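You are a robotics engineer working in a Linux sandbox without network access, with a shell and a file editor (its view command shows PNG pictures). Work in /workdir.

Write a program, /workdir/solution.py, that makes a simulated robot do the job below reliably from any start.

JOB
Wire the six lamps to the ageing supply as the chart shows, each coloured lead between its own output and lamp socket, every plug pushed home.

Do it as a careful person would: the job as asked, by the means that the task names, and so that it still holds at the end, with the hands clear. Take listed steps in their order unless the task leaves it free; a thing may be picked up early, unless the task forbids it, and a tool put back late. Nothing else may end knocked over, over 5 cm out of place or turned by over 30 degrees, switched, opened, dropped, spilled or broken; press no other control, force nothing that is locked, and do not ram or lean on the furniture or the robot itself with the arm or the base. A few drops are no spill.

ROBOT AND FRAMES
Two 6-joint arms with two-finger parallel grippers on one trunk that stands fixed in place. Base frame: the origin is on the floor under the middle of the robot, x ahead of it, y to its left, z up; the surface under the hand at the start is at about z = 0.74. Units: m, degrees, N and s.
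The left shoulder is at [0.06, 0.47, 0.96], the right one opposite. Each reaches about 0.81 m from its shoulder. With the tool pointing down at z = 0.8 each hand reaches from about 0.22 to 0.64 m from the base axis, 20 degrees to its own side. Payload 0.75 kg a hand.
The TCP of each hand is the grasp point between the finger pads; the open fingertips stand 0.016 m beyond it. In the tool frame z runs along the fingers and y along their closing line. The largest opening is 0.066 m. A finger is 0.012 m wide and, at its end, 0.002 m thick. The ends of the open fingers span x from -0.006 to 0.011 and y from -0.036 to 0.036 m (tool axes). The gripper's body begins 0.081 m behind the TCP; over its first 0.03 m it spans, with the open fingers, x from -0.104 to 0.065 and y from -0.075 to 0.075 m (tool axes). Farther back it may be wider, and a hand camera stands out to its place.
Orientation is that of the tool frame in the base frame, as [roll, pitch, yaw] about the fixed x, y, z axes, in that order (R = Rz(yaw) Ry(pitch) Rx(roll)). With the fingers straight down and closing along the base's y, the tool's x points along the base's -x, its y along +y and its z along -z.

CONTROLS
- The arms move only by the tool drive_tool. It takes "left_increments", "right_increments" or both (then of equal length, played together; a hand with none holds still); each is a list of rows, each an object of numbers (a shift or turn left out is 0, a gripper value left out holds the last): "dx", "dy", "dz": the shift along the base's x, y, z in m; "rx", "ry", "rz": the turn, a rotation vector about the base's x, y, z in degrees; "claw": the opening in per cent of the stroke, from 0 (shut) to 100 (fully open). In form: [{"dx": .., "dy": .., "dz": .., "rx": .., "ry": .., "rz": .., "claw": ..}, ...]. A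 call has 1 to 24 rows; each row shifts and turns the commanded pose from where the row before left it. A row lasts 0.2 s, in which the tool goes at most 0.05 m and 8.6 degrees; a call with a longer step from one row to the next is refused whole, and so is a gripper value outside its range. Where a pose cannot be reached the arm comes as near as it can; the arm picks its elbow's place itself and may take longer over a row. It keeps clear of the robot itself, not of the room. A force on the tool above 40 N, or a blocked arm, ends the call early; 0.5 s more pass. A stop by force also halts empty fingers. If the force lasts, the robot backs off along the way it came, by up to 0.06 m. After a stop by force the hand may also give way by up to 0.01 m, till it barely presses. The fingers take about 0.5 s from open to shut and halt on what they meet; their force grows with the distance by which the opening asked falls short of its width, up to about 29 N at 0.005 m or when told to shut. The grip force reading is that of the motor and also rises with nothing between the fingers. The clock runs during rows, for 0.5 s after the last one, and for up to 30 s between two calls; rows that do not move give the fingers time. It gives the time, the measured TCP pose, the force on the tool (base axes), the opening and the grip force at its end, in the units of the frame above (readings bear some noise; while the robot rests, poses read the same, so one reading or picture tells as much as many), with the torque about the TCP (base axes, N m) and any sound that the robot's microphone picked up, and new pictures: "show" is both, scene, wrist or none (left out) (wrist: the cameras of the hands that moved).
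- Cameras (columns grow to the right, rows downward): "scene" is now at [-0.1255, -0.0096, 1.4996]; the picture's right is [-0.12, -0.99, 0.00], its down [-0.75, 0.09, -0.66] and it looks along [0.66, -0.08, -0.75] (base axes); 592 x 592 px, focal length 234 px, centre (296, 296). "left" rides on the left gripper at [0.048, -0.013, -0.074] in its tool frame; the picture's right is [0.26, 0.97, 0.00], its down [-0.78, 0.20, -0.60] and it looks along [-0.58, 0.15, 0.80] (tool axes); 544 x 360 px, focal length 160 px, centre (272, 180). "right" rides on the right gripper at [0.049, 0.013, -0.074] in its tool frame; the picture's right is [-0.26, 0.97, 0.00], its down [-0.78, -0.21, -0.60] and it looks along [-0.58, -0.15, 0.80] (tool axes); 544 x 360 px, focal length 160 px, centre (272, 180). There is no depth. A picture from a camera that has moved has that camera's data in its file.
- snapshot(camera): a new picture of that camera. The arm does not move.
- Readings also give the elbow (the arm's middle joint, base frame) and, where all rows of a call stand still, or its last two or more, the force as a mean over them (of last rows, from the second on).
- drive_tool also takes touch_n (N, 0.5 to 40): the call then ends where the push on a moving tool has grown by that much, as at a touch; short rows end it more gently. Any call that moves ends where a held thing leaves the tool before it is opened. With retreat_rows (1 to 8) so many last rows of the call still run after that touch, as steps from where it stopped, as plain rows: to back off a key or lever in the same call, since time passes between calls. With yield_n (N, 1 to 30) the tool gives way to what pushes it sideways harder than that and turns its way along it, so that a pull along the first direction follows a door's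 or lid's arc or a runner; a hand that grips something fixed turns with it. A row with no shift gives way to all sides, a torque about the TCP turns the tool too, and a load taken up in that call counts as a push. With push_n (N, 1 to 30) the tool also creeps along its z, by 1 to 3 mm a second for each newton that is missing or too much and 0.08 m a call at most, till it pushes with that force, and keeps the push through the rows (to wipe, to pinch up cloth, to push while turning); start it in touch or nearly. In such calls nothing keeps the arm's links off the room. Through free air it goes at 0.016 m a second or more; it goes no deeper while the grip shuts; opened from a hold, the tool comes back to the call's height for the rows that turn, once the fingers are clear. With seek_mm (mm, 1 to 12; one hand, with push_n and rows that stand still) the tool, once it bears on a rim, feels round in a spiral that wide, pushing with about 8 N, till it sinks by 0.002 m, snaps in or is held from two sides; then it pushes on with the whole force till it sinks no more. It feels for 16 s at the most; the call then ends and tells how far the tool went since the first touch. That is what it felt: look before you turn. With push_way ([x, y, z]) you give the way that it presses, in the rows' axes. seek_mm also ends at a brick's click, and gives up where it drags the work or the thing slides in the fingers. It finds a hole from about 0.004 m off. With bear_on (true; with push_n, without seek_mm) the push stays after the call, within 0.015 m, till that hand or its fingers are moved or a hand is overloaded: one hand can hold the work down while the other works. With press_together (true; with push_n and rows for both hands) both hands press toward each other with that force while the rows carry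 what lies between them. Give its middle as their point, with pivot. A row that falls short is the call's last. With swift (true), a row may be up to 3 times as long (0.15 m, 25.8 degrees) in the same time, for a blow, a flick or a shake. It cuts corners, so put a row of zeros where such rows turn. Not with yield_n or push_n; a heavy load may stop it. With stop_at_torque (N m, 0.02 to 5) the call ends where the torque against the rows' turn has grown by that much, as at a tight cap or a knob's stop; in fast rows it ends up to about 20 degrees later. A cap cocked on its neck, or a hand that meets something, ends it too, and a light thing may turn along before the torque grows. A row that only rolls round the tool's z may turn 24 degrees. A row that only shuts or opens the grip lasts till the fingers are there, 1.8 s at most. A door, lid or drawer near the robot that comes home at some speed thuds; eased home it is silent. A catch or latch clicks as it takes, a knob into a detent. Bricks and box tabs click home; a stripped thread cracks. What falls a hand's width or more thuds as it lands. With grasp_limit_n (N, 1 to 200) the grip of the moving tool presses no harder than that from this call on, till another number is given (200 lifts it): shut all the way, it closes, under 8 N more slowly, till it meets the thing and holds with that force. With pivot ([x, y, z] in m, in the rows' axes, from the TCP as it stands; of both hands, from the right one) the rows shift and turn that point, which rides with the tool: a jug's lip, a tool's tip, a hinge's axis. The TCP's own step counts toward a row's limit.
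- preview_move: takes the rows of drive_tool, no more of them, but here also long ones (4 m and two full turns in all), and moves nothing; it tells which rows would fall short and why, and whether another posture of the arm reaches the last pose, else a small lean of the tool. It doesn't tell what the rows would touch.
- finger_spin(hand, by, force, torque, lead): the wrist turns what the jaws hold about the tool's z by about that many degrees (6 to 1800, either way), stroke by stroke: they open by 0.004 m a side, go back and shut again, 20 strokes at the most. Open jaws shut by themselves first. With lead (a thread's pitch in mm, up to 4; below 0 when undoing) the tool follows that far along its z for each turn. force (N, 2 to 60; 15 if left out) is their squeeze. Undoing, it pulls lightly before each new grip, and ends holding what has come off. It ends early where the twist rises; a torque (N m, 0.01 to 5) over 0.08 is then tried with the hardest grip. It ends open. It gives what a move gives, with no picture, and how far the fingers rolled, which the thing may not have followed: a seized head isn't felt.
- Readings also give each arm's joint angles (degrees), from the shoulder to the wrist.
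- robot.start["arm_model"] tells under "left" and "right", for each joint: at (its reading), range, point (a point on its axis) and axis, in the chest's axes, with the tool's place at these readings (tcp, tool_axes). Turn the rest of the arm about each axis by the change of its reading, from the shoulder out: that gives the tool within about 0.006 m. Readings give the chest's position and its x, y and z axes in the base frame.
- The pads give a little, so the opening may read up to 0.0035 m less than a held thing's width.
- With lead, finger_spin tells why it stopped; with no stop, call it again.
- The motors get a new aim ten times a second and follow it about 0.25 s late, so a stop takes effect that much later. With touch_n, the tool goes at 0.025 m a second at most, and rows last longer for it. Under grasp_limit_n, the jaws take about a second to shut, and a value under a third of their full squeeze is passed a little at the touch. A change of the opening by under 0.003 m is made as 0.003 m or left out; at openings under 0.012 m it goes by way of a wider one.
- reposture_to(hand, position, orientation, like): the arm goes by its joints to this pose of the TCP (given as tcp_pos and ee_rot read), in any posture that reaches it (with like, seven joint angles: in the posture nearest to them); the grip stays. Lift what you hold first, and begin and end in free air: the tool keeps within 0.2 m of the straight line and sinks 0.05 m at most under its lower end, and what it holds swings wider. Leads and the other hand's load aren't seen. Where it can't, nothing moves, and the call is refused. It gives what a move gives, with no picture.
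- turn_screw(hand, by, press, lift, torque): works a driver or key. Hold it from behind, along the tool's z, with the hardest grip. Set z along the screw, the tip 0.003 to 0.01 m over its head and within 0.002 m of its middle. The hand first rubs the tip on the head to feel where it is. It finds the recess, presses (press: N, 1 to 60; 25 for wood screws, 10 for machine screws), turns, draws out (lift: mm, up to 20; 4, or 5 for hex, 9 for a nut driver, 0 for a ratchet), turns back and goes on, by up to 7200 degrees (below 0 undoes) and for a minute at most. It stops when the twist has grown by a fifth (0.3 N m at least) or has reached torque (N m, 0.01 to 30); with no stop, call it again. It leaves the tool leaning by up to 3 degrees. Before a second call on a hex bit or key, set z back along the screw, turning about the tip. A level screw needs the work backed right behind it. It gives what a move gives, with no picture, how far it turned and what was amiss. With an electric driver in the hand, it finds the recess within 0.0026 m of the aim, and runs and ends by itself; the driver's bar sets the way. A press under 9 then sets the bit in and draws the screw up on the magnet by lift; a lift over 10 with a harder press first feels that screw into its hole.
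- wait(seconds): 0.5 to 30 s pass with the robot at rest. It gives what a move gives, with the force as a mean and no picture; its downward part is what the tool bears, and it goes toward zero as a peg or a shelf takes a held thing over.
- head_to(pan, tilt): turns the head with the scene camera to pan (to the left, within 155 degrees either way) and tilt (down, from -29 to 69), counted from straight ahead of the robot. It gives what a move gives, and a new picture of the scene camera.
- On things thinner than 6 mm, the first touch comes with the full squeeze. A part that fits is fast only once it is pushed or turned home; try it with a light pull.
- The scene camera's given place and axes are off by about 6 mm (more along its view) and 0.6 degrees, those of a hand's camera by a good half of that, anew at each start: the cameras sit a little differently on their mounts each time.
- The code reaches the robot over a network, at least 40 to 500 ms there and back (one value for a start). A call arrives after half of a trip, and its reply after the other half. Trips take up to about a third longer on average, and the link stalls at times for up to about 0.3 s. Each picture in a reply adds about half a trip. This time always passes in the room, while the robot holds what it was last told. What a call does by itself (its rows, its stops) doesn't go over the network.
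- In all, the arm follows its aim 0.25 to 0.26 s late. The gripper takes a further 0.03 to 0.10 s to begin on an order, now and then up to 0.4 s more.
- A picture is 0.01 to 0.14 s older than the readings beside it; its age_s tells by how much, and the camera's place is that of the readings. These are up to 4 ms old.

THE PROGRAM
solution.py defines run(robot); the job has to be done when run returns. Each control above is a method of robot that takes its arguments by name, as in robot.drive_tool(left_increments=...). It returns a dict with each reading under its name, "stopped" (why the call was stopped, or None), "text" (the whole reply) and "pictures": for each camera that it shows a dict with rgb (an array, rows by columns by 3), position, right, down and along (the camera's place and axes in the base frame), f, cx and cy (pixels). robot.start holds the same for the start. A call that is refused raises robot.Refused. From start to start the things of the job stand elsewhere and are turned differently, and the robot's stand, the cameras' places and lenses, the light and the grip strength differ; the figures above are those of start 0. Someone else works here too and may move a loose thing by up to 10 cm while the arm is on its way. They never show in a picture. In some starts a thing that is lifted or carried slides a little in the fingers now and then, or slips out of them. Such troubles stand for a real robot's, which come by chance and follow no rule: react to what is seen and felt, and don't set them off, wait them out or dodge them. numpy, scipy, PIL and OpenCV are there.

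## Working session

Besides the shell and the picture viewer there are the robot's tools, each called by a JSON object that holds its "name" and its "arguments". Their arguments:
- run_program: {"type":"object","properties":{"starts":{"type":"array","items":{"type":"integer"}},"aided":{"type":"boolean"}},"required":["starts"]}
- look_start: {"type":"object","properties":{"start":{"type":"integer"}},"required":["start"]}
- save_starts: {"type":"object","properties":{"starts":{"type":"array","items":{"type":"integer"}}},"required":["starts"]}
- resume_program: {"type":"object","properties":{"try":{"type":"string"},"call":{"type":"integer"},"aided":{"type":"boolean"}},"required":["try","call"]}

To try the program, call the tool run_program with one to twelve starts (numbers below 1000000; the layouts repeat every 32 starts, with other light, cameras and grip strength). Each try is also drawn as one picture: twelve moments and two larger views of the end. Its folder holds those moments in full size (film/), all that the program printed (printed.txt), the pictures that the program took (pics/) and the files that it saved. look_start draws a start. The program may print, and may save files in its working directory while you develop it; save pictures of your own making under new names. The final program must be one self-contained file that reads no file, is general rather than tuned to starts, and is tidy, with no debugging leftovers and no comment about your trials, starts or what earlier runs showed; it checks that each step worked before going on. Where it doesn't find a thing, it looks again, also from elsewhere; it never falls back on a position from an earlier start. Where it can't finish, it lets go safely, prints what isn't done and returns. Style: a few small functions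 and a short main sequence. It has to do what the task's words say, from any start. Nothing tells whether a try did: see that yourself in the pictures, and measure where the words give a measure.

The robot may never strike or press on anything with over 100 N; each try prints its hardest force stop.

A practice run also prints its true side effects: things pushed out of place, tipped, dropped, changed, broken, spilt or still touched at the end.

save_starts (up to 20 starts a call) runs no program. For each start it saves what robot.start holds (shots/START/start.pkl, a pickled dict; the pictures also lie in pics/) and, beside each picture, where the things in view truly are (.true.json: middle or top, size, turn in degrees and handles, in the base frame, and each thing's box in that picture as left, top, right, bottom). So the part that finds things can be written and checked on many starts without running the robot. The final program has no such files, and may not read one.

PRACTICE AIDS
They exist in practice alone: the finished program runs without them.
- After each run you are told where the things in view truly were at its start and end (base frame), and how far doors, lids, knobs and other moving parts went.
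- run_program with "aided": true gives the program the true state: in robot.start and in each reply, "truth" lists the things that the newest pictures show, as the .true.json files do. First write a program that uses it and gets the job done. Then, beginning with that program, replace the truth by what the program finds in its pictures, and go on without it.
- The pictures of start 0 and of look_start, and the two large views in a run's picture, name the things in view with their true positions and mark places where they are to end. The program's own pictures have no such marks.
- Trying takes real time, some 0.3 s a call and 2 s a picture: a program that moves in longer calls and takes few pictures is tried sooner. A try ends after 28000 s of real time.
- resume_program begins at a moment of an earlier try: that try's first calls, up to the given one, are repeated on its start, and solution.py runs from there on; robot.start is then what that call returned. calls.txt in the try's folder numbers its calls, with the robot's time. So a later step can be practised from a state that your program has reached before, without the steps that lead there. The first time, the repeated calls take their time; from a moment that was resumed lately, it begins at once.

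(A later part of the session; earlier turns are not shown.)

```bash
cd /workdir && cat src/70_handle.py src/90_job.py
```

```text
# ---------------------------------------------------------------- handling plugs

FINGERTIP = np.array([2.5 * MM, 0, 12 * MM])
PIN_TIP = np.array([PIN, 0, 0])


def close_on(arm, tool, least, most, short=3.5 * MM, steps=5):
    """Sink onto a grip pose, or a little short of it, and shut the fingers; checks the width of what they hold."""
    left = arm.creep(apply(tool, FINGERTIP), 2, steps, FINGERTIP)
    say("sunk", left * 1000, arm.force)  #DEV
    if abs(left[2]) > short or np.linalg.norm(left[:2]) > 6 * MM:
        raise Trouble("something is in the fingers' way")
    arm.grip(0)
    say("closed", left * 1000, arm.opening, arm.force)  #DEV
    if not least < arm.opening < most:
        raise Trouble(f"the fingers hold {arm.opening / MM:.0f} mm")


def release(arm):
    arm.grip(OPENING)
    arm.move(arm.pose @ frame((0, 0, -0.012)), shifted(arm.pose, -0.01, 0, 0.035), stride=0.012)


def hover_over(cell, colour, plug, socket):
    """Bring a hand over a plug, following it if it lies elsewhere by then."""
    for _ in range(3):
        choice = choose_grip(cell, plug, socket)
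        if choice is None:
            raise Trouble(f"there is no room to grip the {colour} plug")
        _, arm, style, direct = choice
        say("pick", arm.name, style, direct, pm(plug))  #DEV
        cell.go(arm, shifted(plug_grip(plug, style), z=0.05))
        arm.grip(OPENING + 14 * MM * abs(np.sin(np.radians(style[0]))))
        view = hide_plugged(cell, cell.look(arm))
        before, plug = plug, sight_plug(view, colour, plug, bold=cell.goes[colour] > 5)
        if plug is None:
            raise Trouble(f"no {colour} plug lies there")
        within_reach = alike(before, plug, 0.025, 25) and can_grip(cell, arm, plug_grip(plug, style))
        if within_reach or alike(before, plug, 4 * MM, 6):
            return arm, style, direct, plug, view
    raise Trouble(f"the {colour} plug could not be approached")


def lift(cell, arm, plug):
    """Raise a gripped plug, after drawing its pin from under any cable that it could hook."""
    drawn = shifted(arm.pose, *(-16 * MM * plug[:2, 0]), 2 * MM)
    drawn = drawn if cell.fits(arm, drawn, margin=4 * MM) else arm.pose
    back = min(-0.07 - drawn[0, 3], 0)
    arm.move(drawn, shifted(drawn, back / 2, 0, 0.015), shifted(drawn, back, 0, 0.05), stride=0.02)


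def pick_plug(cell, colour, plug, socket):
    """Take a plug off the bench. Returns the arm, the plug's pose on it and if it can go straight in."""
    arm, style, direct, plug, view = hover_over(cell, colour, plug, socket)
    high = cable_beside(view, plug)
    parting = frame((0, -5.2 * MM * twin_side(view, colour, plug), 0))  # a finger goes between two plugs
    say("EVENT twin") if parting[1, 3] else None  #DEV
    arm.move(shifted(plug_grip(plug @ parting, style), z=0.022))
    closer = sight_plug(hide_plugged(cell, cell.look(arm)), colour, plug, bold=False)
    if closer is not None and alike(closer, plug, 0.012, 32):
        plug = closer
    elif cell.goes[colour] < 3:
        raise Trouble(f"the {colour} plug is hidden or has moved")
    say("high", high)  #DEV
    close_on(arm, plug_grip(plug @ parting, style, high), *PLUG_WIDTHS, short=(3 if high else 5.5) * MM)
    held = np.linalg.inv(arm.pose) @ plug
    lift(cell, arm, plug)
    held, sure = sight_held(cell, arm, colour, held)
    return arm, held, direct and sure


def beyond(places, lamp):
    """How far places lie outward of a lamp's socket, as seen from the supply."""
    return (places[..., 1] - SOCKET_Y[lamp]) * np.sign(SOCKET_Y[lamp])


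def lay_down(cell, arm, colour, held, socket, scene, aside=False):
    """Lay the held plug on a free spot from which it can be taken straight to the socket.

    Laid aside, it keeps clear of where the cable will hang from the lead's lamp."""
    spots = np.array(list(itertools.product(np.arange(-0.2, -0.09, 0.02), np.arange(-0.54, 0.55, 0.03),
                                            (0, 30, -30, 60, -60))))
    places = np.c_[spots[:, :2], 0 * spots[:, 0]]
    cost = (25 * crowding(scene, places) + 2 * np.linalg.norm(places - middle_of(arm.pose @ held), axis=1)
            + 2 * np.abs(places[:, 1] - SOCKET_Y[socket]) - 2 * places[:, 0] + np.abs(spots[:, 2]) / 150)
    if aside:
        cost += 5 * ((places[:, 0] > -0.15) | (beyond(places, cell.chart[colour][1]) < 0.08))
    if cell.anchor(colour):
        cost[np.hypot(places[:, 0], places[:, 1] - SOCKET_Y[cell.anchor(colour)]) > 0.36] = np.inf
    order = [k for k in np.argsort(cost) if cost[k] < np.inf]
    for easy, k in itertools.product((DIRECT_STYLES[:4], None), order):
        plug = lying(*spots[k]) @ np.linalg.inv(PINCH)
        tool = plug @ np.linalg.inv(held)
        tool = shifted(tool, z=max(2 * MM - apply(tool, fingers_at(14 * MM))[:, 2].min(), 1.5 * MM))
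        if can_grip(cell, arm, tool) and (easy is None or any(direct_grips(cell, plug, socket, easy))):
            say("lay down", spots[k], easy is None)  #DEV
            cell.go(arm, shifted(tool, z=0.05))
            arm.move(shifted(tool, z=0.015))
            arm.creep(tool[:3, 3], 2, 2)
            return release(arm)
    raise Trouble(f"there is no spot for the {colour} plug")


def push(arm, held):
    """Push the plug along its socket with rising force, then slacken; tells whether it snapped home."""
    tip, since = apply(held, PIN_TIP), len(arm.heard)
    force, more, step = 0, 0, 3 * MM
    with contextlib.suppress(Trouble):
        while force + more <= 18 and np.linalg.norm(arm.force) < 36 and apply(arm.pose, tip)[0] < 0.018:
            before, home = apply(arm.pose, tip)[0], "snap" in arm.heard[since:]
            arm.nudge((min(step, 1.5 * MM) if home else step, 0, 0), 0 if home else more, tip)
            force, step = force + more, np.clip(apply(arm.pose, tip)[0] - before, 0, 3 * MM)
            more = 3 if step < MM else 0
            say("push", force, pm(arm.pose @ held), arm.force, arm.heard[since:])  #DEV
            if home:
                break
        arm.slacken()
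    say("pushed", force, pm(arm.pose @ held), arm.force, arm.heard[since:])  #DEV
    return "snap" in arm.heard[since:] and "pop" not in arm.heard[since:]


def plug_in(cell, arm, colour, held, socket):
    """Bring the held plug to its socket and push it home. Returns the hold if that did not work."""
    seat = choose_seat(cell, arm, socket, held)
    if seat is None:
        return held
    cell.go(arm, shifted(seat, -0.08, 0, 0.02) @ np.linalg.inv(held))
    for rise in (0, 0, 1.2 * MM, -1.2 * MM):
        mouth = seat[:3, 3] + [0, 0, rise]
        held, sure = sight_held(cell, arm, colour, held)
        seat = choose_seat(cell, arm, socket, held)
        if not sure or seat is None:
            break
        arm.move(shifted(seat, -0.045) @ np.linalg.inv(held))
        arm.creep(mouth - [0.022, 0, 0], 0, 2, apply(held, PIN_TIP))
        held, sure = sight_held(cell, arm, colour, held)
        if sure and (arm.pose @ held)[:3, 0] @ seat[:3, 0] > np.cos(np.radians(4)):
            left = arm.creep(mouth - [4 * MM, 0, 0], 0, 4, apply(held, PIN_TIP))
            for x in (3 * MM, 2 * MM):
                if np.linalg.norm(left[1:]) > 0.6 * MM:
                    left = arm.creep(mouth - [x, 0, 0], 0, 1, apply(held, PIN_TIP))
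            if push(arm, held):
                cell.plugged[socket] = colour
                return release(arm)
            say("touch")  #DEV
        arm.move(shifted(arm.pose, -0.065 - (arm.pose @ held)[0, 3]), stride=0.015)
    return held


def take_plugged(arm, tool):
    arm.grip(OPENING)
    arm.move(shifted(tool, z=0.022))
    close_on(arm, tool, *PLUG_WIDTHS)


def arm_for(cell, socket):
    """The nearer arm that can hold a plug in this socket, and that plug's seat."""
    for arm in cell.nearest(SOCKET_Y[socket]):
        seat = choose_seat(cell, arm, socket, HELD)
        if seat is not None:
            return arm, seat
    raise Trouble(f"socket {socket} is out of reach")


def check_socket(cell, socket, allowed=1.5 * MM):
    """Look at a plugged plug; tells whether it was home at first sight.

    If it stands off it is pushed again or, that failing, drawn out to start afresh."""
    arm, seat = arm_for(cell, socket)
    tool, colour, depth, untouched = seat @ np.linalg.inv(HELD), cell.plugged[socket], np.inf, True
    for back, up in ((0.01, 0.035), (0.02, 0.06), (0.01, 0.035)):
        if depth < np.inf:
            say("EVENT reseat")  #DEV
            untouched, allowed = False, allowed + 0.3 * MM
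            take_plugged(arm, shifted(tool, -depth))
            push(arm, HELD)
            release(arm)
        if np.linalg.norm(gap(arm.pose, shifted(tool, -back, 0, up))[:3]) > 0.012:
            cell.go(arm, shifted(tool, -back, 0, up))
        plug = sight_plugged(cell.look(arm), colour, socket)
        depth = stand_off(plug, socket)
        if depth < allowed:
            cell.home.add(socket)
            return untouched
    if plug is None:
        say("EVENT out" + socket)  #DEV
        del cell.plugged[socket]
    elif depth > 2.6 * MM and cell.goes[colour] < 20:
        say("EVENT pull" + socket)  #DEV
        take_plugged(arm, shifted(tool, *(middle_of(plug) - middle_of(seat))))
        arm.move(shifted(arm.pose, -0.07), stride=0.015)
        del cell.plugged[socket]
        let_go(cell)
    return False


def let_go(cell):
    """Set down whatever is held, open the fingers and rise clear."""
    for arm in cell.arms:
        try:
            tip = apply(arm.pose, fingers_at(14 * MM))[:, 2].min()
            if 2 * MM < arm.opening < 19 * MM and 8 * MM < tip < 0.15:
                back = min(0, -0.1 - arm.pose[0, 3])
                arm.move(shifted(arm.pose, back), shifted(arm.pose, back, 0, 8 * MM - tip), stride=0.015)
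            if tip < 0.15:
                release(arm)
        except Trouble:
            with contextlib.suppress(Trouble):
                release(arm)


# ---------------------------------------------------------------- the job

def burial(places, sockets):
    """The share of these places that a cable between two sockets would come down on."""
    low, high = sorted(SOCKET_Y[name] for name in sockets)
    under = np.interp(places[:, 1], (low - 0.04, low - 0.01, high + 0.01, high + 0.04), (0, 1, 1, 0))
    return under @ np.interp(places[:, 0], (-0.27, -0.15), (0.1, 1)) / max(len(places), 1)


def order_leads(cell):
    """Put the chart in the working order that buries the loose cables and plugs the least."""
    scene, harm = cell.survey(), {}
    for colour in cell.chart:
        cable = lead_places(scene, colour)
        plugs = np.reshape([middle_of(plug) for _, plug in find_plugs(cell, colour, scene)], (-1, 3))
        for earlier, sockets in cell.chart.items():
            harm[earlier, colour] = burial(cable, sockets) + burial(plugs, sockets)
    order = min(itertools.permutations(cell.chart),
                key=lambda colours: sum(harm[pair] for pair in itertools.combinations(colours, 2)))
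    cell.chart = {colour: cell.chart[colour] for colour in order}
    say("order", list(cell.chart))  #DEV


def next_lead(cell, scene):
    """The next lead in order. One that could be swept off the bench is made fast first; a stubborn one waits."""
    def rank(colour):
        brink = 0 if cell.anchor(colour) else np.sum(lead_places(scene, colour)[:, 0] < -0.26) > 15
        return cell.goes[colour] // 8, not brink

    return min((colour for colour, sockets in cell.chart.items() if set(sockets) - set(cell.plugged)), key=rank)


def overhung(plug, socket):
    """Whether the cable from this socket would come down over the plug."""
    return socket.isalpha() and middle_of(plug)[0] > -0.2 and -0.15 < beyond(middle_of(plug), socket) < 0.05


def easiest_first(cell, found, socket):
    """Order loose plugs by how well they can be taken; the one that is left should lie well in the open."""
    def cost(find):
        score, plug = find
        grip, x = choose_grip(cell, plug, socket), middle_of(plug)[0]
        return ((20 if grip is None else grip[0]) + 15 * max(0.95 - score, 0) - 8 * overhung(plug, socket)
                - 80 * x - 200 * max(-0.22 - x, 0))

    return [plug for _, plug in sorted(found, key=cost)]


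def carry(cell, colour, plug, socket, scene):
    """Take a plug to its socket, or to a spot from which that can be done."""
    arm, held, direct = pick_plug(cell, colour, plug, socket)
    if direct:
        held = plug_in(cell, arm, colour, held, socket)
    if socket in cell.plugged:
        cell.failures[colour] = 0
        check_socket(cell, socket)
    else:
        cell.failures[colour] = cell.goes[colour] // 4 % 2
        lay_down(cell, arm, colour, held, socket, scene)


def set_aside(cell, colour, plugs, scene):
    """Lay the foremost of these plugs outward of its lamp."""
    say("EVENT aside" + colour[0])  #DEV
    output = cell.chart[colour][0]
    arm, held, _ = pick_plug(cell, colour, min(plugs, key=lambda plug: middle_of(plug)[0]), output)
    lay_down(cell, arm, colour, held, output, scene, aside=True)


def advance(cell):
    """One go at getting another plug into its socket, or at least nearer to that.

    A lead's lamp end goes first, which draws the lead to its own side."""
    scene = hide_plugged(cell, cell.survey())
    colour = next_lead(cell, scene)
    output, lamp = cell.chart[colour]
    socket, failures = output if lamp in cell.plugged else lamp, cell.failures[colour]
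    cell.goes[colour] += 1
    cell.failures[colour] += 1
    found = find_plugs(cell, colour, scene)
    say("found", colour, *[f"{s:.2f}{pm(p)[[0, 1, 5]].astype(int)}" for s, p in search_plugs(scene, colour)])  #DEV
    say("=====", colour, socket, cell.goes[colour], failures)  #DEV
    if cell.goes[colour] % 7 == 0:  # the plug may be hanging at its socket
        cell.plugged[socket] = colour
        return check_socket(cell, socket)
    if not cell.anchor(colour) and (not found or failures % 6 == 5):
        found = sweep(cell, colour)
    plugs = easiest_first(cell, found, socket)
    turn = failures % (len(plugs) + 1)
    if cell.goes[colour] == 1 and sum(overhung(plug, socket) for plug in plugs) == 2:
        set_aside(cell, colour, plugs, scene)
        cell.failures[colour] = 0
    elif turn == len(plugs) or choose_grip(cell, plugs[turn], socket) is None:
        tug(cell, colour, plugs[turn % len(plugs)] if plugs else None, socket, scene)
        cell.failures[colour] = 0
    else:
        carry(cell, colour, plugs[turn], socket, scene)


def attempt(cell, step, *details):
    """Run a step; if it fails, let go of everything."""
    try:
        return step(cell, *details)
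    except Trouble as trouble:
        print("Retrying:", trouble)
        say("TROUBLE", trouble)  #DEV
        return let_go(cell)


def inspect(cell, allowed=2 * MM):
    """Check every plugged plug afresh; tells whether all were home without a touch."""
    for arm in cell.arms:
        arm.heard = ""
    cell.home = set()
    checks = [attempt(cell, check_socket, socket, allowed) for socket in sorted(cell.plugged, key=SOCKET_Y.get)]
    return all(checks)


def wire(cell):
    """Plug in lead after lead. All plugs are inspected when one is heard to pop out, and at the end."""
    rounds = 0
    for _ in range(120):
        if cell.popped():
            print("A plug was heard to come out; checking them all.")
            inspect(cell)
        elif len(cell.plugged) < len(SOCKET_Y):
            attempt(cell, advance)
        else:
            rounds += 1
            settled = inspect(cell, min(0.9 + 0.3 * rounds, 2) * MM) or rounds >= 4
            if settled and len(cell.plugged) == len(SOCKET_Y) and not cell.popped():
                return


def report(cell):
    undone = [socket for socket in SOCKET_Y if socket not in cell.home]
    for socket in undone:
        state = "its plug was not seen to be home" if socket in cell.plugged else "it has no plug"
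        print(f"Not done: socket {socket}, {state}.")
    if not undone:
        print("All six leads are wired as the chart shows:", cell.chart)


def run(robot):
    cell = Cell(robot)
    try:
        find_station(cell)
        for arm in cell.arms:
            calibrate_arm(cell, arm)
        attempt(cell, order_leads)
        wire(cell)
    except (Trouble, robot.Refused) as trouble:
        print("Stopped:", trouble)
    attempt(cell, Cell.park)
    report(cell)
```

```bash
cd /workdir && cat src/25_plug.py src/30_arm.py src/40_cell.py
```

```text
# ---------------------------------------------------------------- plugs

HUES = {"red": 0, "orange": 23.5, "yellow": 48, "green": 136, "blue": -147, "white": None}
PIN = 10 * MM
LYING_Z = 6.5 * MM
PLUG_WIDTHS = (10 * MM, 18.5 * MM)  # openings that can mean a held plug
PLUG_PARTS = [  # body and cone; the pin starts at the origin and runs along x
    MM * np.array([(x, u * a, v * b)
                   for x, half, cut in ((0, 4.65, 1.2), (-1.75, 6.4, 2), (-25.4, 6.4, 2), (-27.2, 4.65, 1.2))
                   for u in (1, -1) for v in (1, -1) for a, b in ((half, half - cut), (half - cut, half))]),
    MM * np.array([(x, r * np.cos(a), r * np.sin(a)) for x, r in ((-27.2, 4.9), (-37.1, 3))
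                   for a in (np.arange(8) + 0.5) * np.pi / 4])]
PLUG_PROBES = np.array(  # along the plug, across the line of sight (mm), weight
    [(x, y, 1 / 9) for x in (-5, -13, -21) for y in (-3.5, 0, 3.5)] + [(x, 0, 0.1) for x in (-32, -41, -48)] +
    [(x, y, -1 / 10) for x in (-5, -13, -21) for y in (-12, 12)] + [(-43, y, -0.15) for y in (-8, 8)] +
    [(x, y, -0.15) for x, y in ((11, -4), (11, 4), (16, 0), (21, 0))])


@functools.lru_cache(maxsize=32)
def colourness(view, colour, strict=False):
    """How strongly each pixel has a lead's colour: about 1 on a plug and 0 on the bench."""
    x, y = np.meshgrid(np.arange(-0.26, 0, 0.005), np.arange(-0.55, 0.55, 0.005))
    bench = sample(view.rgb, view.project(np.stack([x, y, 0 * x], -1))).reshape(-1, 3)
    bench = bench[bench.min(1) > 60]
    rgb = view.rgb / (np.median(bench, 0) if len(bench) > 20 else 130)
    red, green, blue = np.moveaxis(rgb, -1, 0)
    chroma = red - (green + blue) / 2 + 0.866j * (green - blue)
    if HUES[colour] is None:
        amount = (rgb.mean(-1) - 1.05) / 0.6 - np.abs(chroma)
    else:
        chroma = chroma * np.exp(-1j * np.radians(HUES[colour])) / (0.7 if colour == "green" else 1)
        width = np.radians(13 if 0 <= HUES[colour] < 60 else 30)
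        amount = chroma.real * (np.exp(-(np.angle(chroma) / width) ** 4) if strict else 1)
    return (np.clip(amount, 0, 1) if strict else amount).astype(np.float32)


def lying(x, y, heading):
    return frame((x, y, LYING_Z)) @ turned("z", heading)


def heading_of(plug):
    return np.degrees(np.arctan2(plug[1, 0], plug[0, 0]))


def pitch_of(plug):
    return -np.degrees(np.arcsin(plug[2, 0]))


def middle_of(plug):
    return apply(plug, (-13 * MM, 0, 0))


def search_plugs(view, colour, count=4):
    """Likely poses of plugs that lie on the bench, each with a score, the best first."""
    amount = colourness(view, colour, strict=True) * (1 - view.hidden)
    x, y = np.meshgrid(np.arange(-0.31, -0.004, 2 * MM), np.arange(-0.62, 0.62, 2 * MM))
    places = np.stack([x, y, 0 * x + LYING_Z], -1)
    thick = cv2.blur(sample(amount, view.project(places)), (5, 5))
    places = places[thick > max(0.3, np.sort(thick.ravel())[-3000])]
    if not len(places):
        return []
    scores, headings = [], np.arange(-180, 180, 7.5)
    for heading in headings:
        axis = turned("z", heading)[:3, 0]
        across = unit(np.cross(places - view.pose[:3, 3], axis))
        probes = places[:, None] + MM * ((PLUG_PROBES[:, :1] + 13) * axis + PLUG_PROBES[:, 1:2] * across[:, None])
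        scores.append(sample(amount, view.project(probes)) @ PLUG_PROBES[:, 2])
    best, headings = np.max(scores, 0), headings[np.argmax(scores, 0)]
    found = []
    while len(found) < count and best.max() > 0.3:
        k = best.argmax()
        plug = lying(*places[k, :2], headings[k]) @ frame((13 * MM, 0, 0))
        found.append((best[k], plug))
        along, beside, _ = apply(np.linalg.inv(plug), places).T
        best[(np.abs(along + 20 * MM) < 30 * MM) & (np.abs(beside) < 11 * MM)] = 0
    return found


def plug_outline(view, plug):
    """Points on a plug's outline, in its own frame, and the inward normals in the picture."""
    corners = [view.project(apply(plug, part)).astype(np.float32) for part in PLUG_PARTS]
    hulls = [cv2.convexHull(pixels, returnPoints=False)[:, 0] for pixels in corners]
    points, normals = [np.zeros((0, 3))], [np.zeros((0, 2))]
    for k, (part, pixels, hull) in enumerate(zip(PLUG_PARTS, corners, hulls)):
        other = corners[1 - k][hulls[1 - k]]
        for a, b in zip(hull, np.roll(hull, -1)):
            edge = pixels[b] - pixels[a]
            normal = unit(edge[::-1] * [1, -1])
            count = min(round(np.linalg.norm(edge) / 1.5), 40)
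            for t in (np.arange(count) + 0.5) / max(count, 1):
                if cv2.pointPolygonTest(other, (pixels[a] + t * edge).tolist(), True) < -1.5:
                    points.append([part[a] + t * (part[b] - part[a])])
                    normals.append([normal * np.sign(normal @ (pixels.mean(0) - pixels[a]))])
    return np.vstack(points), np.vstack(normals)


def fit_plug(view, colour, plug, covariance, reaches=(4, 3, 2, 1.5)):
    """Refine a plug's pose on its outline; the covariance is in the plug's own axes.

    Returns the pose and the share of the visible outline that was found."""
    amount, start = 100 * colourness(view, colour), plug
    kind = "change" if colour == "white" and plug[2, 3] > 0.02 else "rise"
    glow = 0.5 if colour == "white" else 0.25  # pixels by which blur widens a bright thing
    for reach in reaches:
        points, normals = plug_outline(view, plug)
        pixels = view.project(apply(plug, points))
        shows = view.clear(pixels - 2 * normals) & view.clear(pixels) if len(points) else np.zeros(0, bool)
        if shows.sum() < 15:
            return plug, 0.0
        found, rises = find_edges(amount, pixels, normals, reach, kind)
        seen = shows & (rises > 8)

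        def misses(step):
            return ((view.project(apply(plug @ nudged(np.eye(4), step), points)) - found) * normals).sum(1) - glow

        step, _ = robust_step(misses(np.zeros(6))[seen], slopes(misses, 6)[seen],
                              gap(np.eye(4), np.linalg.inv(start) @ plug), covariance, reach / 2.5)
        plug = plug @ nudged(np.eye(4), step)
    share = (seen & (np.abs(misses(np.zeros(6))) < 0.8)).sum() / shows.sum()
    note("fit", dict(colour=colour, pose=view.pose, plug=plug, start=start, share=share, ))  #DEV
    return plug, share


# ---------------------------------------------------------------- fingers

FINGER_EDGES = MM * np.array([[(6.8, 0.2, 17.2), (-1.7, 0.0, 16.9)], [(-1.7, 0.0, 16.9), (-13.1, 3.3, -14.1)],
                              [(7.8, 2.1, 17.5), (14.0, 16.0, -13.7)]])
FINGER_HULLS = [MM * np.array(hull) for hull in (
    [(6.8, 0, 17.2), (-1.7, 0, 17), (7.8, 2.1, 17.5), (-28, 6.8, -34.5), (-29, 8, -58), (14, 5, -14),
     (12.5, 16, -14), (20, 6.5, -44), (15, 30, -37.5)],
    [(12.5, 6.5, -19), (15.5, 5, -24), (22, 6, -36.5), (11, 18, -18), (14, 20, -24), (21, 24, -36), (25, 31, -44)],
    [(24, 10, -42), (24, 28.5, -50), (19, 22.5, -83.5), (24.5, 20.5, -70.5), (-14.5, 7, -70), (-21, 8, -56.5)])]


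def on_finger(points, side, opening):
    return points * [1, side, 1] + [0, side * opening / 2, 0]


def finger_mask(view, mount, opening, sides=(1, -1)):
    mask = np.zeros(view.rgb.shape[:2], np.uint8)
    for side, hull in itertools.product(sides, FINGER_HULLS):
        pixels = view.project(on_finger(hull, side, opening), mount) - 0.5
        cv2.fillConvexPoly(mask, cv2.convexHull(np.round(pixels * 8).astype(np.int32)), 1, shift=3)
    return mask.astype(np.float32)


def fit_mount(view, opening):
    """Shift view.pose, the camera's pose on the tool, till the fingertips lie where they show."""
    rows = []
    for side, (edge, count) in itertools.product((1, -1), zip(FINGER_EDGES, (4, 10, 10))):
        a, b = on_finger(edge, side, opening)
        for t in np.linspace(0.25, 0.75 if count < 10 else 1, count):
            point = a + t * (b - a)
            rows.append((point, unit(b - a), unit(point - on_finger(np.array([4, 2, 0]) * MM, side, opening))))
    points, *outward = np.moveaxis(np.array(rows), 1, 0)
    grey = view.rgb.max(-1)
    soft = np.minimum(cv2.GaussianBlur(grey, (0, 0), 1), 110)
    pixels, normals = edge_normals(view, points, outward)
    span = np.arange(-14, 14.1) * MM
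    shifts = np.stack(np.meshgrid(span, span, span[::2]), -1).reshape(-1, 3) @ view.pose[:3, :3].T
    moved = view.project(points - shifts[:, None])
    contrast = sample(soft, moved + 1.5 * normals) - sample(soft, moved - 1.5 * normals)
    view.pose = shifted(view.pose, *shifts[contrast.sum(1).argmax()])
    for reach in (3, 2, 1.5):
        pixels, normals = edge_normals(view, points, outward)
        found, rises = find_edges(grey, pixels, normals, reach)

        def misses(step):
            return ((view.project(points - step) - found) * normals).sum(1)[rises > 8]

        step, _ = robust_step(misses(np.zeros(3)), slopes(misses, 3), np.zeros(3), np.eye(3) * 1e-4, reach / 3)
        view.pose = shifted(view.pose, *step)
    return (np.abs(misses(step * 0)) < 0.8).sum() > 0.7 * len(points)


# ---------------------------------------------------------------- room to move

def skeleton(sections):
    """Points along the edges of a solid given by its sections (z, x0, x1, y0, y1) in mm."""
    corners = np.array([[(x0, y0, z), (x1, y0, z), (x1, y1, z), (x0, y1, z)] for z, x0, x1, y0, y1 in sections])
    t = np.linspace(0, 1, 6)[:, None, None, None]
    along = corners[:-1] * t + corners[1:] * (1 - t)
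    around = corners * t + np.roll(corners, 1, 1) * (1 - t)
    return MM * np.vstack([along.reshape(-1, 3), around.reshape(-1, 3)])


FINGER = skeleton([(17.3, -2, 7.8, 0, 2), (-14, -15, 14, 3, 16), (-44, -29, 25, 6, 31), (-81, -21, 25, 7, 25)])
HAND = np.vstack([skeleton([(z, *spans) for z in heights]) for heights, spans in (
    ((-81, -111), (-30, 30, -75, 75)), ((-81, -125), (-104, -30, -22, 22)),
    ((-70, -105), (35, 65, -30, 30)), ((-111, -230), (-35, 35, -45, 45)))])
FIXTURES = MM * np.array(  # supply, racks, lamps and what stands behind them
    [[(0, -165, 0), (200, 165, 107)], [(0, -461, 0), (200, 461, 90)], [(9, 180, 0), (200, 461, 136)],
     [(9, -461, 0), (200, -180, 136)], [(110, -900, 0), (400, 900, 400)]])
DECK_EDGE = (0.193, 0.826)  # x and z, in the base frame, that keep the hand off the robot's own deck


def fingers_at(opening):
    return np.vstack([on_finger(FINGER, side, opening) for side in (1, -1)])


def clearance(tool, opening, plugged=()):
    """The gripper's distance from the fixtures and the plugged plugs, and its body's from the bench."""
    plugs = [[(-0.045, SOCKET_Y[name] - 0.007, 0.032), (0, SOCKET_Y[name] + 0.007, 0.047)] for name in plugged]
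    boxes = np.concatenate([FIXTURES, np.reshape(plugs, (-1, 2, 3))])
    points = apply(tool, np.vstack([HAND, fingers_at(opening)]))
    outside = np.maximum(np.maximum(boxes[:, :1] - points, points - boxes[:, 1:]), 0)
    return min(np.linalg.norm(outside, axis=-1).min(), points[:len(HAND), 2].min() - 0.012)


# ---------------------------------------------------------------- arms

JOINTS = [0, 1, 3, 4, 5, 6]
ROW_KEYS = ("dx", "dy", "dz", "rx", "ry", "rz")
FULL_OPENING = 66 * MM
STIFFNESS = np.array([60, 290, 250, 35, 110, 30])  # N m per radian
FRICTION = np.radians([0.11, 0.62, 0.34, 0.26, 0.28, 0.25])  # by how much a joint trails its aim


def rows_for(step, stride=0.045):
    step = np.r_[step[:3], np.degrees(step[3:])]
    count = int(max(np.linalg.norm(step[:3]) / stride, np.linalg.norm(step[3:]) / 8)) + 1
    return [dict(zip(ROW_KEYS, (step / count).tolist()))] * count


class Arm:
    """One arm: its kinematics, a running calibration against the station, and its moves.

    The calibration is a Kalman filter over the joints' zero errors (6), the base's pose (6),
    the camera's turn on its mount (3) and a local rest error (6) that fades as the hand travels.
    """
    REST_ERROR = spread(0.7, 0.15)

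    def __init__(self, robot, name, reply):
        self.robot, self.name = robot, name
        self.side = 1 if name == "left" else -1
        model, chest = robot.start["arm_model"][name], np.array(robot.start["chest position"])
        self.zero = np.radians(np.array(model["at"])[JOINTS])
        self.limits = np.radians(np.array(model["range"])[JOINTS]).T
        self.pivots = np.array(model["point"])[JOINTS] + chest
        self.axes = unit(np.array(model["axis"])[JOINTS])
        self.tcp = frame(model["tcp"] + chest, Rotation.from_matrix(np.array(model["tool_axes"]).T).as_matrix())
        self.base = frame((0, 0, -BENCH_Z))
        self.errors = np.zeros(21)
        self.doubt = np.diag(np.r_[np.radians([1, 1, 1, 2.5, 2.5, 2.5]) ** 2, np.diag(spread(
            (15, 15, 3), (0.2, 0.2, 0.7))), np.radians([0.35] * 3) ** 2, np.diag(self.REST_ERROR)])
        self.lag, self.heard = np.zeros(6), ""
        self.read(reply)
        self.mount = np.linalg.inv(self.chain(self.q)[0]) @ View(robot.start["pictures"][name]).stated
        self.fixed_at = self.pose

    def chain(self, q):
        """The tool's pose in the base frame at these joint angles, and its Jacobian."""
        pose, pivots, axes = np.eye(4), [], []
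        for pivot, axis, angle in zip(self.pivots, self.axes, q - self.zero):
            pivots.append(apply(pose, pivot))
            axes.append(pose[:3, :3] @ axis)
            turn = rotation(axis * angle)
            pose = pose @ frame(pivot - turn @ pivot, turn)
        pose = pose @ self.tcp
        return pose, np.c_[np.cross(axes, pose[:3, 3] - np.array(pivots)), axes].T

    def solve(self, goal, q):
        """Joint angles near q that put the chain at goal, and by how much they miss."""
        for _ in range(40):
            pose, jacobian = self.chain(q)
            miss = gap(pose, goal)
            if np.abs(miss).max() < 1e-5:
                break
            step = np.linalg.solve(jacobian.T @ jacobian + 1e-5 * np.eye(6), jacobian.T @ miss)
            q = np.clip(q + step * min(1, 0.4 / np.abs(step).max()), *self.limits)
        return q, np.abs(miss).max()

    def true_pose(self, q, errors=None):
        errors = self.errors if errors is None else errors
        return nudged(nudged(self.base, errors[6:12]) @ self.chain(q + errors[:6])[0], errors[15:])

    def joints_for(self, goal, near):
        base = nudged(self.base, self.errors[6:12])
        q, miss = self.solve(np.linalg.inv(base) @ nudged(goal, -self.errors[15:]), near + self.errors[:6])
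        return q - self.errors[:6], miss

    def reach(self, goal):
        """Joint angles that put the tool at goal with some range to spare, or None."""
        local = np.linalg.inv(nudged(self.base, self.errors[6:12])) @ goal
        wrist = apply(local, (0, 0, -0.2)) - self.pivots[1]
        if not 0.2 < np.linalg.norm(wrist) < 0.585:
            return None
        waist = -self.side * np.arctan2(wrist[1], wrist[0])
        roll = np.angle(np.exp(1j * (waist + self.side * np.arctan2(-local[0, 1], local[1, 1]))))
        q, miss = self.joints_for(goal, np.array([waist, 0.1, 1.5, 0, 1.4, roll]))
        spare = min((q - self.limits[0]).min(), (self.limits[1] - q).min())
        if miss > 1e-4 or spare < 0.1 or q[4] < 0.3 or abs(q[3]) > 1.6:
            return None
        hand = np.vstack([apply(pose, np.vstack([HAND, fingers_at(OPENING)])) for pose in (local, self.chain(q)[0])])
        return q if (hand[:, ::2] > DECK_EDGE).any(1).all() else None

    @property
    def pose(self):
        return self.true_pose(self.q)

    @property
    def shoulder(self):
        return apply(self.base, self.pivots[1])

    def camera(self, errors=None):
        errors = self.errors if errors is None else errors
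        return self.true_pose(self.q, errors) @ self.mount @ frame(turn=rotation(errors[12:15]))

    def read(self, reply):
        self.heard += reply.get("heard") or ""
        turn = Rotation.from_euler("xyz", reply[self.name + "_ee_rot"], degrees=True).as_matrix()
        q = np.radians(np.array(reply[self.name + "_joint angles"])[JOINTS])
        pose, jacobian = self.chain(q)
        weights = np.array([1e4] * 3 + [1e3] * 3)
        a = jacobian * weights[:, None]
        miss = gap(pose, frame(reply[self.name + "_tcp_pos"], turn)) * weights
        self.q = q + np.linalg.solve(a.T @ a + 1e6 * np.eye(6), a.T @ miss)
        self.opening = reply[self.name + "_grip_width"]
        self.force = np.array(reply[self.name + "_contact_force"])

    def drive(self, rows, **options):
        try:
            reply = self.robot.drive_tool(**{self.name + "_increments": rows}, **options)
        except self.robot.Refused as refusal:
            raise Trouble(f"the {self.name} arm refused a move: {refusal}") from None
        self.read(reply)
        if reply["stopped"]:
            self.lag = np.zeros(6)
            raise Trouble(reply["stopped"])

    def path(self, start, goal, stride=0.03):
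        """Joint angles from start to goal; the hand goes straight and turns as the joints would."""
        a, b = self.true_pose(start)[:3, 3], self.true_pose(goal)[:3, 3]
        count = int(max(np.linalg.norm(b - a) / stride, np.degrees(np.abs(goal - start).max()) / 7)) + 1
        qs = []
        for t in np.arange(1, count) / count:
            q = start + t * (goal - start)
            straight, miss = self.joints_for(frame(a + t * (b - a), self.true_pose(q)[:3, :3]), q)
            qs.append(straight if miss < 1e-3 else q)
        return qs + [goal]

    def follow(self, qs):
        """Drive through joint angles, leading each joint by the lag that its friction causes."""
        start, lag, rows = self.q, self.lag, []
        aim = self.chain(start + lag)[0]
        for before, q in zip(qs, qs[1:]):
            lag = np.where(np.abs(q - before) > 1e-4, np.sign(q - before) * FRICTION, lag)
            step = gap(aim, self.chain(q + lag)[0])
            aim = nudged(aim, step)
            rows += rows_for(step)
        for k in range(0, len(rows), 24):
            self.drive(rows[k:k + 24])
        note("follow", (self.name, start, self.lag, qs[-1], lag, self.q, len(rows)))  #DEV
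        stuck = (np.abs(self.q - start) < np.radians(0.06)) & (np.abs(qs[-1] - start) < np.radians(1.5))
        self.lag = np.clip(np.where(stuck, lag + qs[-1] - self.q, lag), -FRICTION, FRICTION)

    def move(self, *goals, stride=0.03):
        """Go straight through nearby poses."""
        qs = [self.q]
        for goal in goals:
            qs += self.path(qs[-1], self.joints_for(goal, qs[-1])[0], stride)
        self.follow(qs)

    def travel(self, goal, plugged=()):
        """Go to a pose, giving the fixtures as wide a berth as it takes."""
        end = self.reach(goal)
        if end is None:
            raise Trouble(f"the {self.name} arm does not reach there")
        need = min(0.012, 0.7 * min(clearance(pose, self.opening, plugged) for pose in (self.pose, goal)))
        for back in (0, 0.03, 0.06, 0.1, 0.14):
            stops = [self.joints_for(shifted(self.true_pose(q), -back, 0, 0.6 * back), q)[0] for q in (self.q, end)]
            qs = [self.q]
            for stop in (stops if back else []) + [end]:
                qs += self.path(qs[-1], stop)
            if min(clearance(self.true_pose(q), self.opening, plugged) for q in qs) >= need:
                return self.follow(qs)
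        raise Trouble(f"there is no free way for the {self.name} arm")

    def steer(self, lag, stride=0.015):
        """Set by how much the joints' aim lies ahead of where they stand."""
        aim = self.q + lag
        self.drive(rows_for(gap(self.chain(self.q + self.lag)[0], self.chain(aim)[0]), stride))
        self.lag = aim - self.q

    def nudge(self, step, force=0.0, point=np.zeros(3)):
        """Shift the aim by a small step, and on till the soft joints push a tool point along x with more force."""
        lever = np.cross(self.pose[:3, :3] @ point, [1, 0, 0])
        load = np.kron(np.eye(2), self.base[:3, :3].T) @ np.r_[1, 0, 0, lever] * force
        change = self.joints_for(shifted(self.pose, *step), self.q)[0] - self.q
        self.steer(self.lag + change + self.chain(self.q)[1].T @ load / STIFFNESS, 0.005 if force else 0.015)

    def slacken(self):
        """Stop pressing, but do not pull."""
        self.steer(np.clip(self.lag, -0.7 * FRICTION, 0.7 * FRICTION))

    def creep(self, goal, axis, count, point=np.zeros(3)):
        """Bring a tool point to goal in even steps along an axis, halving the sideways error at each."""
        for left in range(count, 0, -1):
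            self.nudge((goal - apply(self.pose, point)) * np.where(np.arange(3) == axis, 1 / left, 0.55))
            say('creep', (apply(self.pose, point) - goal) * 1000)  #DEV
        return goal - apply(self.pose, point)

    def grip(self, opening, force=200):
        self.drive([{"claw": 100 * opening / FULL_OPENING}, {}], grasp_limit_n=force)

    def look(self):
        view = View(self.robot.snapshot(camera=self.name)["pictures"][self.name], self.camera())
        view.hidden = finger_mask(view, np.linalg.inv(self.pose) @ view.pose, self.opening)
        return view

    def calibrate(self, view):
        """Correct the calibration by the station's front in this picture; tells if it was seen."""
        travel = gap(self.fixed_at, self.pose)
        keep = np.exp(-np.linalg.norm(travel[:3]) / 0.15 - np.linalg.norm(travel[3:]) / 0.7)
        fade = np.r_[np.ones(15), np.full(6, keep)]
        self.errors, self.doubt = self.errors * fade, self.doubt * np.outer(fade, fade)
        self.doubt[15:, 15:] += (1 - keep ** 2) * self.REST_ERROR + spread(0.1, 0.02)
        self.fixed_at = self.pose
        view.pose = expected = self.camera()
        slope = slopes(lambda step: gap(expected, self.camera(self.errors + step)), 21)
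        doubt = slope @ self.doubt @ slope.T
        lost = np.trace(doubt[:3, :3]) > (7 * MM) ** 2
        if lost:
            match_rings(view, doubt)
        left, shows, found = fit_front(view, doubt, expected, (5, 4, 3, 2, 1.5) if lost else (4, 3, 2, 1.5))
        good = found.sum() >= max(150 if lost else 25, 0.45 * shows.sum())
        note("calibrate", self, view, expected, shows, found, good)  #DEV
        if good:
            gain = self.doubt @ slope.T @ np.linalg.inv(doubt)
            self.errors = self.errors + gain @ gap(expected, view.pose)
            self.doubt = self.doubt - gain @ (doubt - left) @ gain.T
        view.pose = self.camera()
        return good


# ---------------------------------------------------------------- the work cell

class Cell:
    """The robot, its calibrated arms and what has been plugged so far."""

    def __init__(self, robot):
        self.robot, self.chart = robot, {}
        self.plugged, self.home = {}, set()  # the colour in each socket; where the plug was seen to be home
        self.goes, self.failures = dict.fromkeys(HUES, 0), dict.fromkeys(HUES, 0)
        self.arms = [Arm(robot, name, robot.start) for name in ("left", "right")]
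        self.scene, self.dice = None, np.random.default_rng(0)

    def anchor(self, colour):
        """The socket that holds an end of this lead, or None."""
        return next((socket for socket in self.plugged if self.plugged[socket] == colour), None)

    def popped(self):
        return any("pop" in arm.heard for arm in self.arms)

    def nearest(self, y):
        """The arms, the one whose shoulder is nearer to this y first."""
        return sorted(self.arms, key=lambda arm: abs(arm.shoulder[1] - y))

    def park(self, *arms):
        for arm in arms or self.arms:
            home = arm.base @ tool_pose((0.36, arm.side * 0.5, BENCH_Z + 0.26))
            if np.linalg.norm(gap(arm.pose, home)[:3]) > 0.04:
                arm.travel(home, self.plugged)

    def go(self, arm, goal):
        self.park(*[other for other in self.arms if other is not arm])
        arm.travel(goal, self.plugged)

    def fits(self, arm, tool, opening=OPENING, margin=7 * MM, but=None):
        plugged = [name for name in self.plugged if name != but]
        return clearance(tool, opening, plugged) > margin and arm.reach(tool) is not None

    def near(self, arm, place, heading=0.0, tilt=25.0):
        """A tool pose to look from, drawn towards the arm's shoulder till it is within reach."""
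        for draw, less, lean in itertools.product(np.arange(0, 0.5, 0.03), (0, 10, 20), (0, -15)):
            way = unit((arm.shoulder - place) * [0.3, 1, 0])
            tool = tool_pose(place + draw * way, heading, tilt - less, arm.side * lean)
            if self.fits(arm, tool, FULL_OPENING, 0.012):
                return tool
        raise Trouble(f"the {arm.name} arm cannot look there")

    def survey(self):
        self.park()
        return View(self.robot.snapshot(camera="scene")["pictures"]["scene"], self.scene)

    def look(self, arm):
        """A hand camera's picture that also serves to correct the arm's calibration."""
        view = arm.look()
        arm.calibrate(view)
        return view


def find_station(cell):
    """With the hands out of the way, find the station and read its chart till two looks agree."""
    for arm in cell.arms:
        arm.move(tool_pose((0.36, arm.side * 0.5, 0.26)))
    charts = []
    for pan, tilt in ((0, 45), (0, 50), (5, 48), (-5, 52), (10, 50), (-10, 46), (0, 54), (0, 40)):
        view = View(cell.robot.head_to(pan=pan, tilt=tilt)["pictures"]["scene"])
        with contextlib.suppress(Trouble):
            station = locate_station(view)
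            charts.append(read_chart(view))
            say("station", station[:3, 3] * 1000, charts[-1]); note("station", station)  #DEV
            if charts[-1] in charts[:-1]:
                cell.scene, cell.chart = view.pose, charts[-1]
                for arm in cell.arms:
                    arm.base = np.linalg.inv(station)
                    arm.fixed_at = arm.pose
                return
    raise Trouble("the supply and its chart could not be made out")


def calibrate_arm(cell, arm):
    """Show the hand camera its own fingers and the station's front from several sides."""
    mounted, fixes = False, 0
    for x, y, z, heading, tilt in 2 * [(-0.12, 0.15, 0.18, -10, 45), (-0.09, 0.03, 0.13, -20, 40),
                                       (-0.09, 0.32, 0.15, -20, 30), (-0.07, 0.2, 0.11, 15, 30)]:
        with contextlib.suppress(Trouble):
            cell.go(arm, cell.near(arm, (x, arm.side * y, z), arm.side * heading, tilt))
        if not mounted:
            view = arm.look()
            view.pose = arm.mount
            mounted = fit_mount(view, arm.opening)
            arm.mount = view.pose if mounted else arm.mount
            say("mount", mounted)  #DEV
        fixes += mounted and arm.calibrate(arm.look())
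        if fixes == 4:
            return
    raise Trouble(f"the {arm.name} hand camera could not be calibrated")
```

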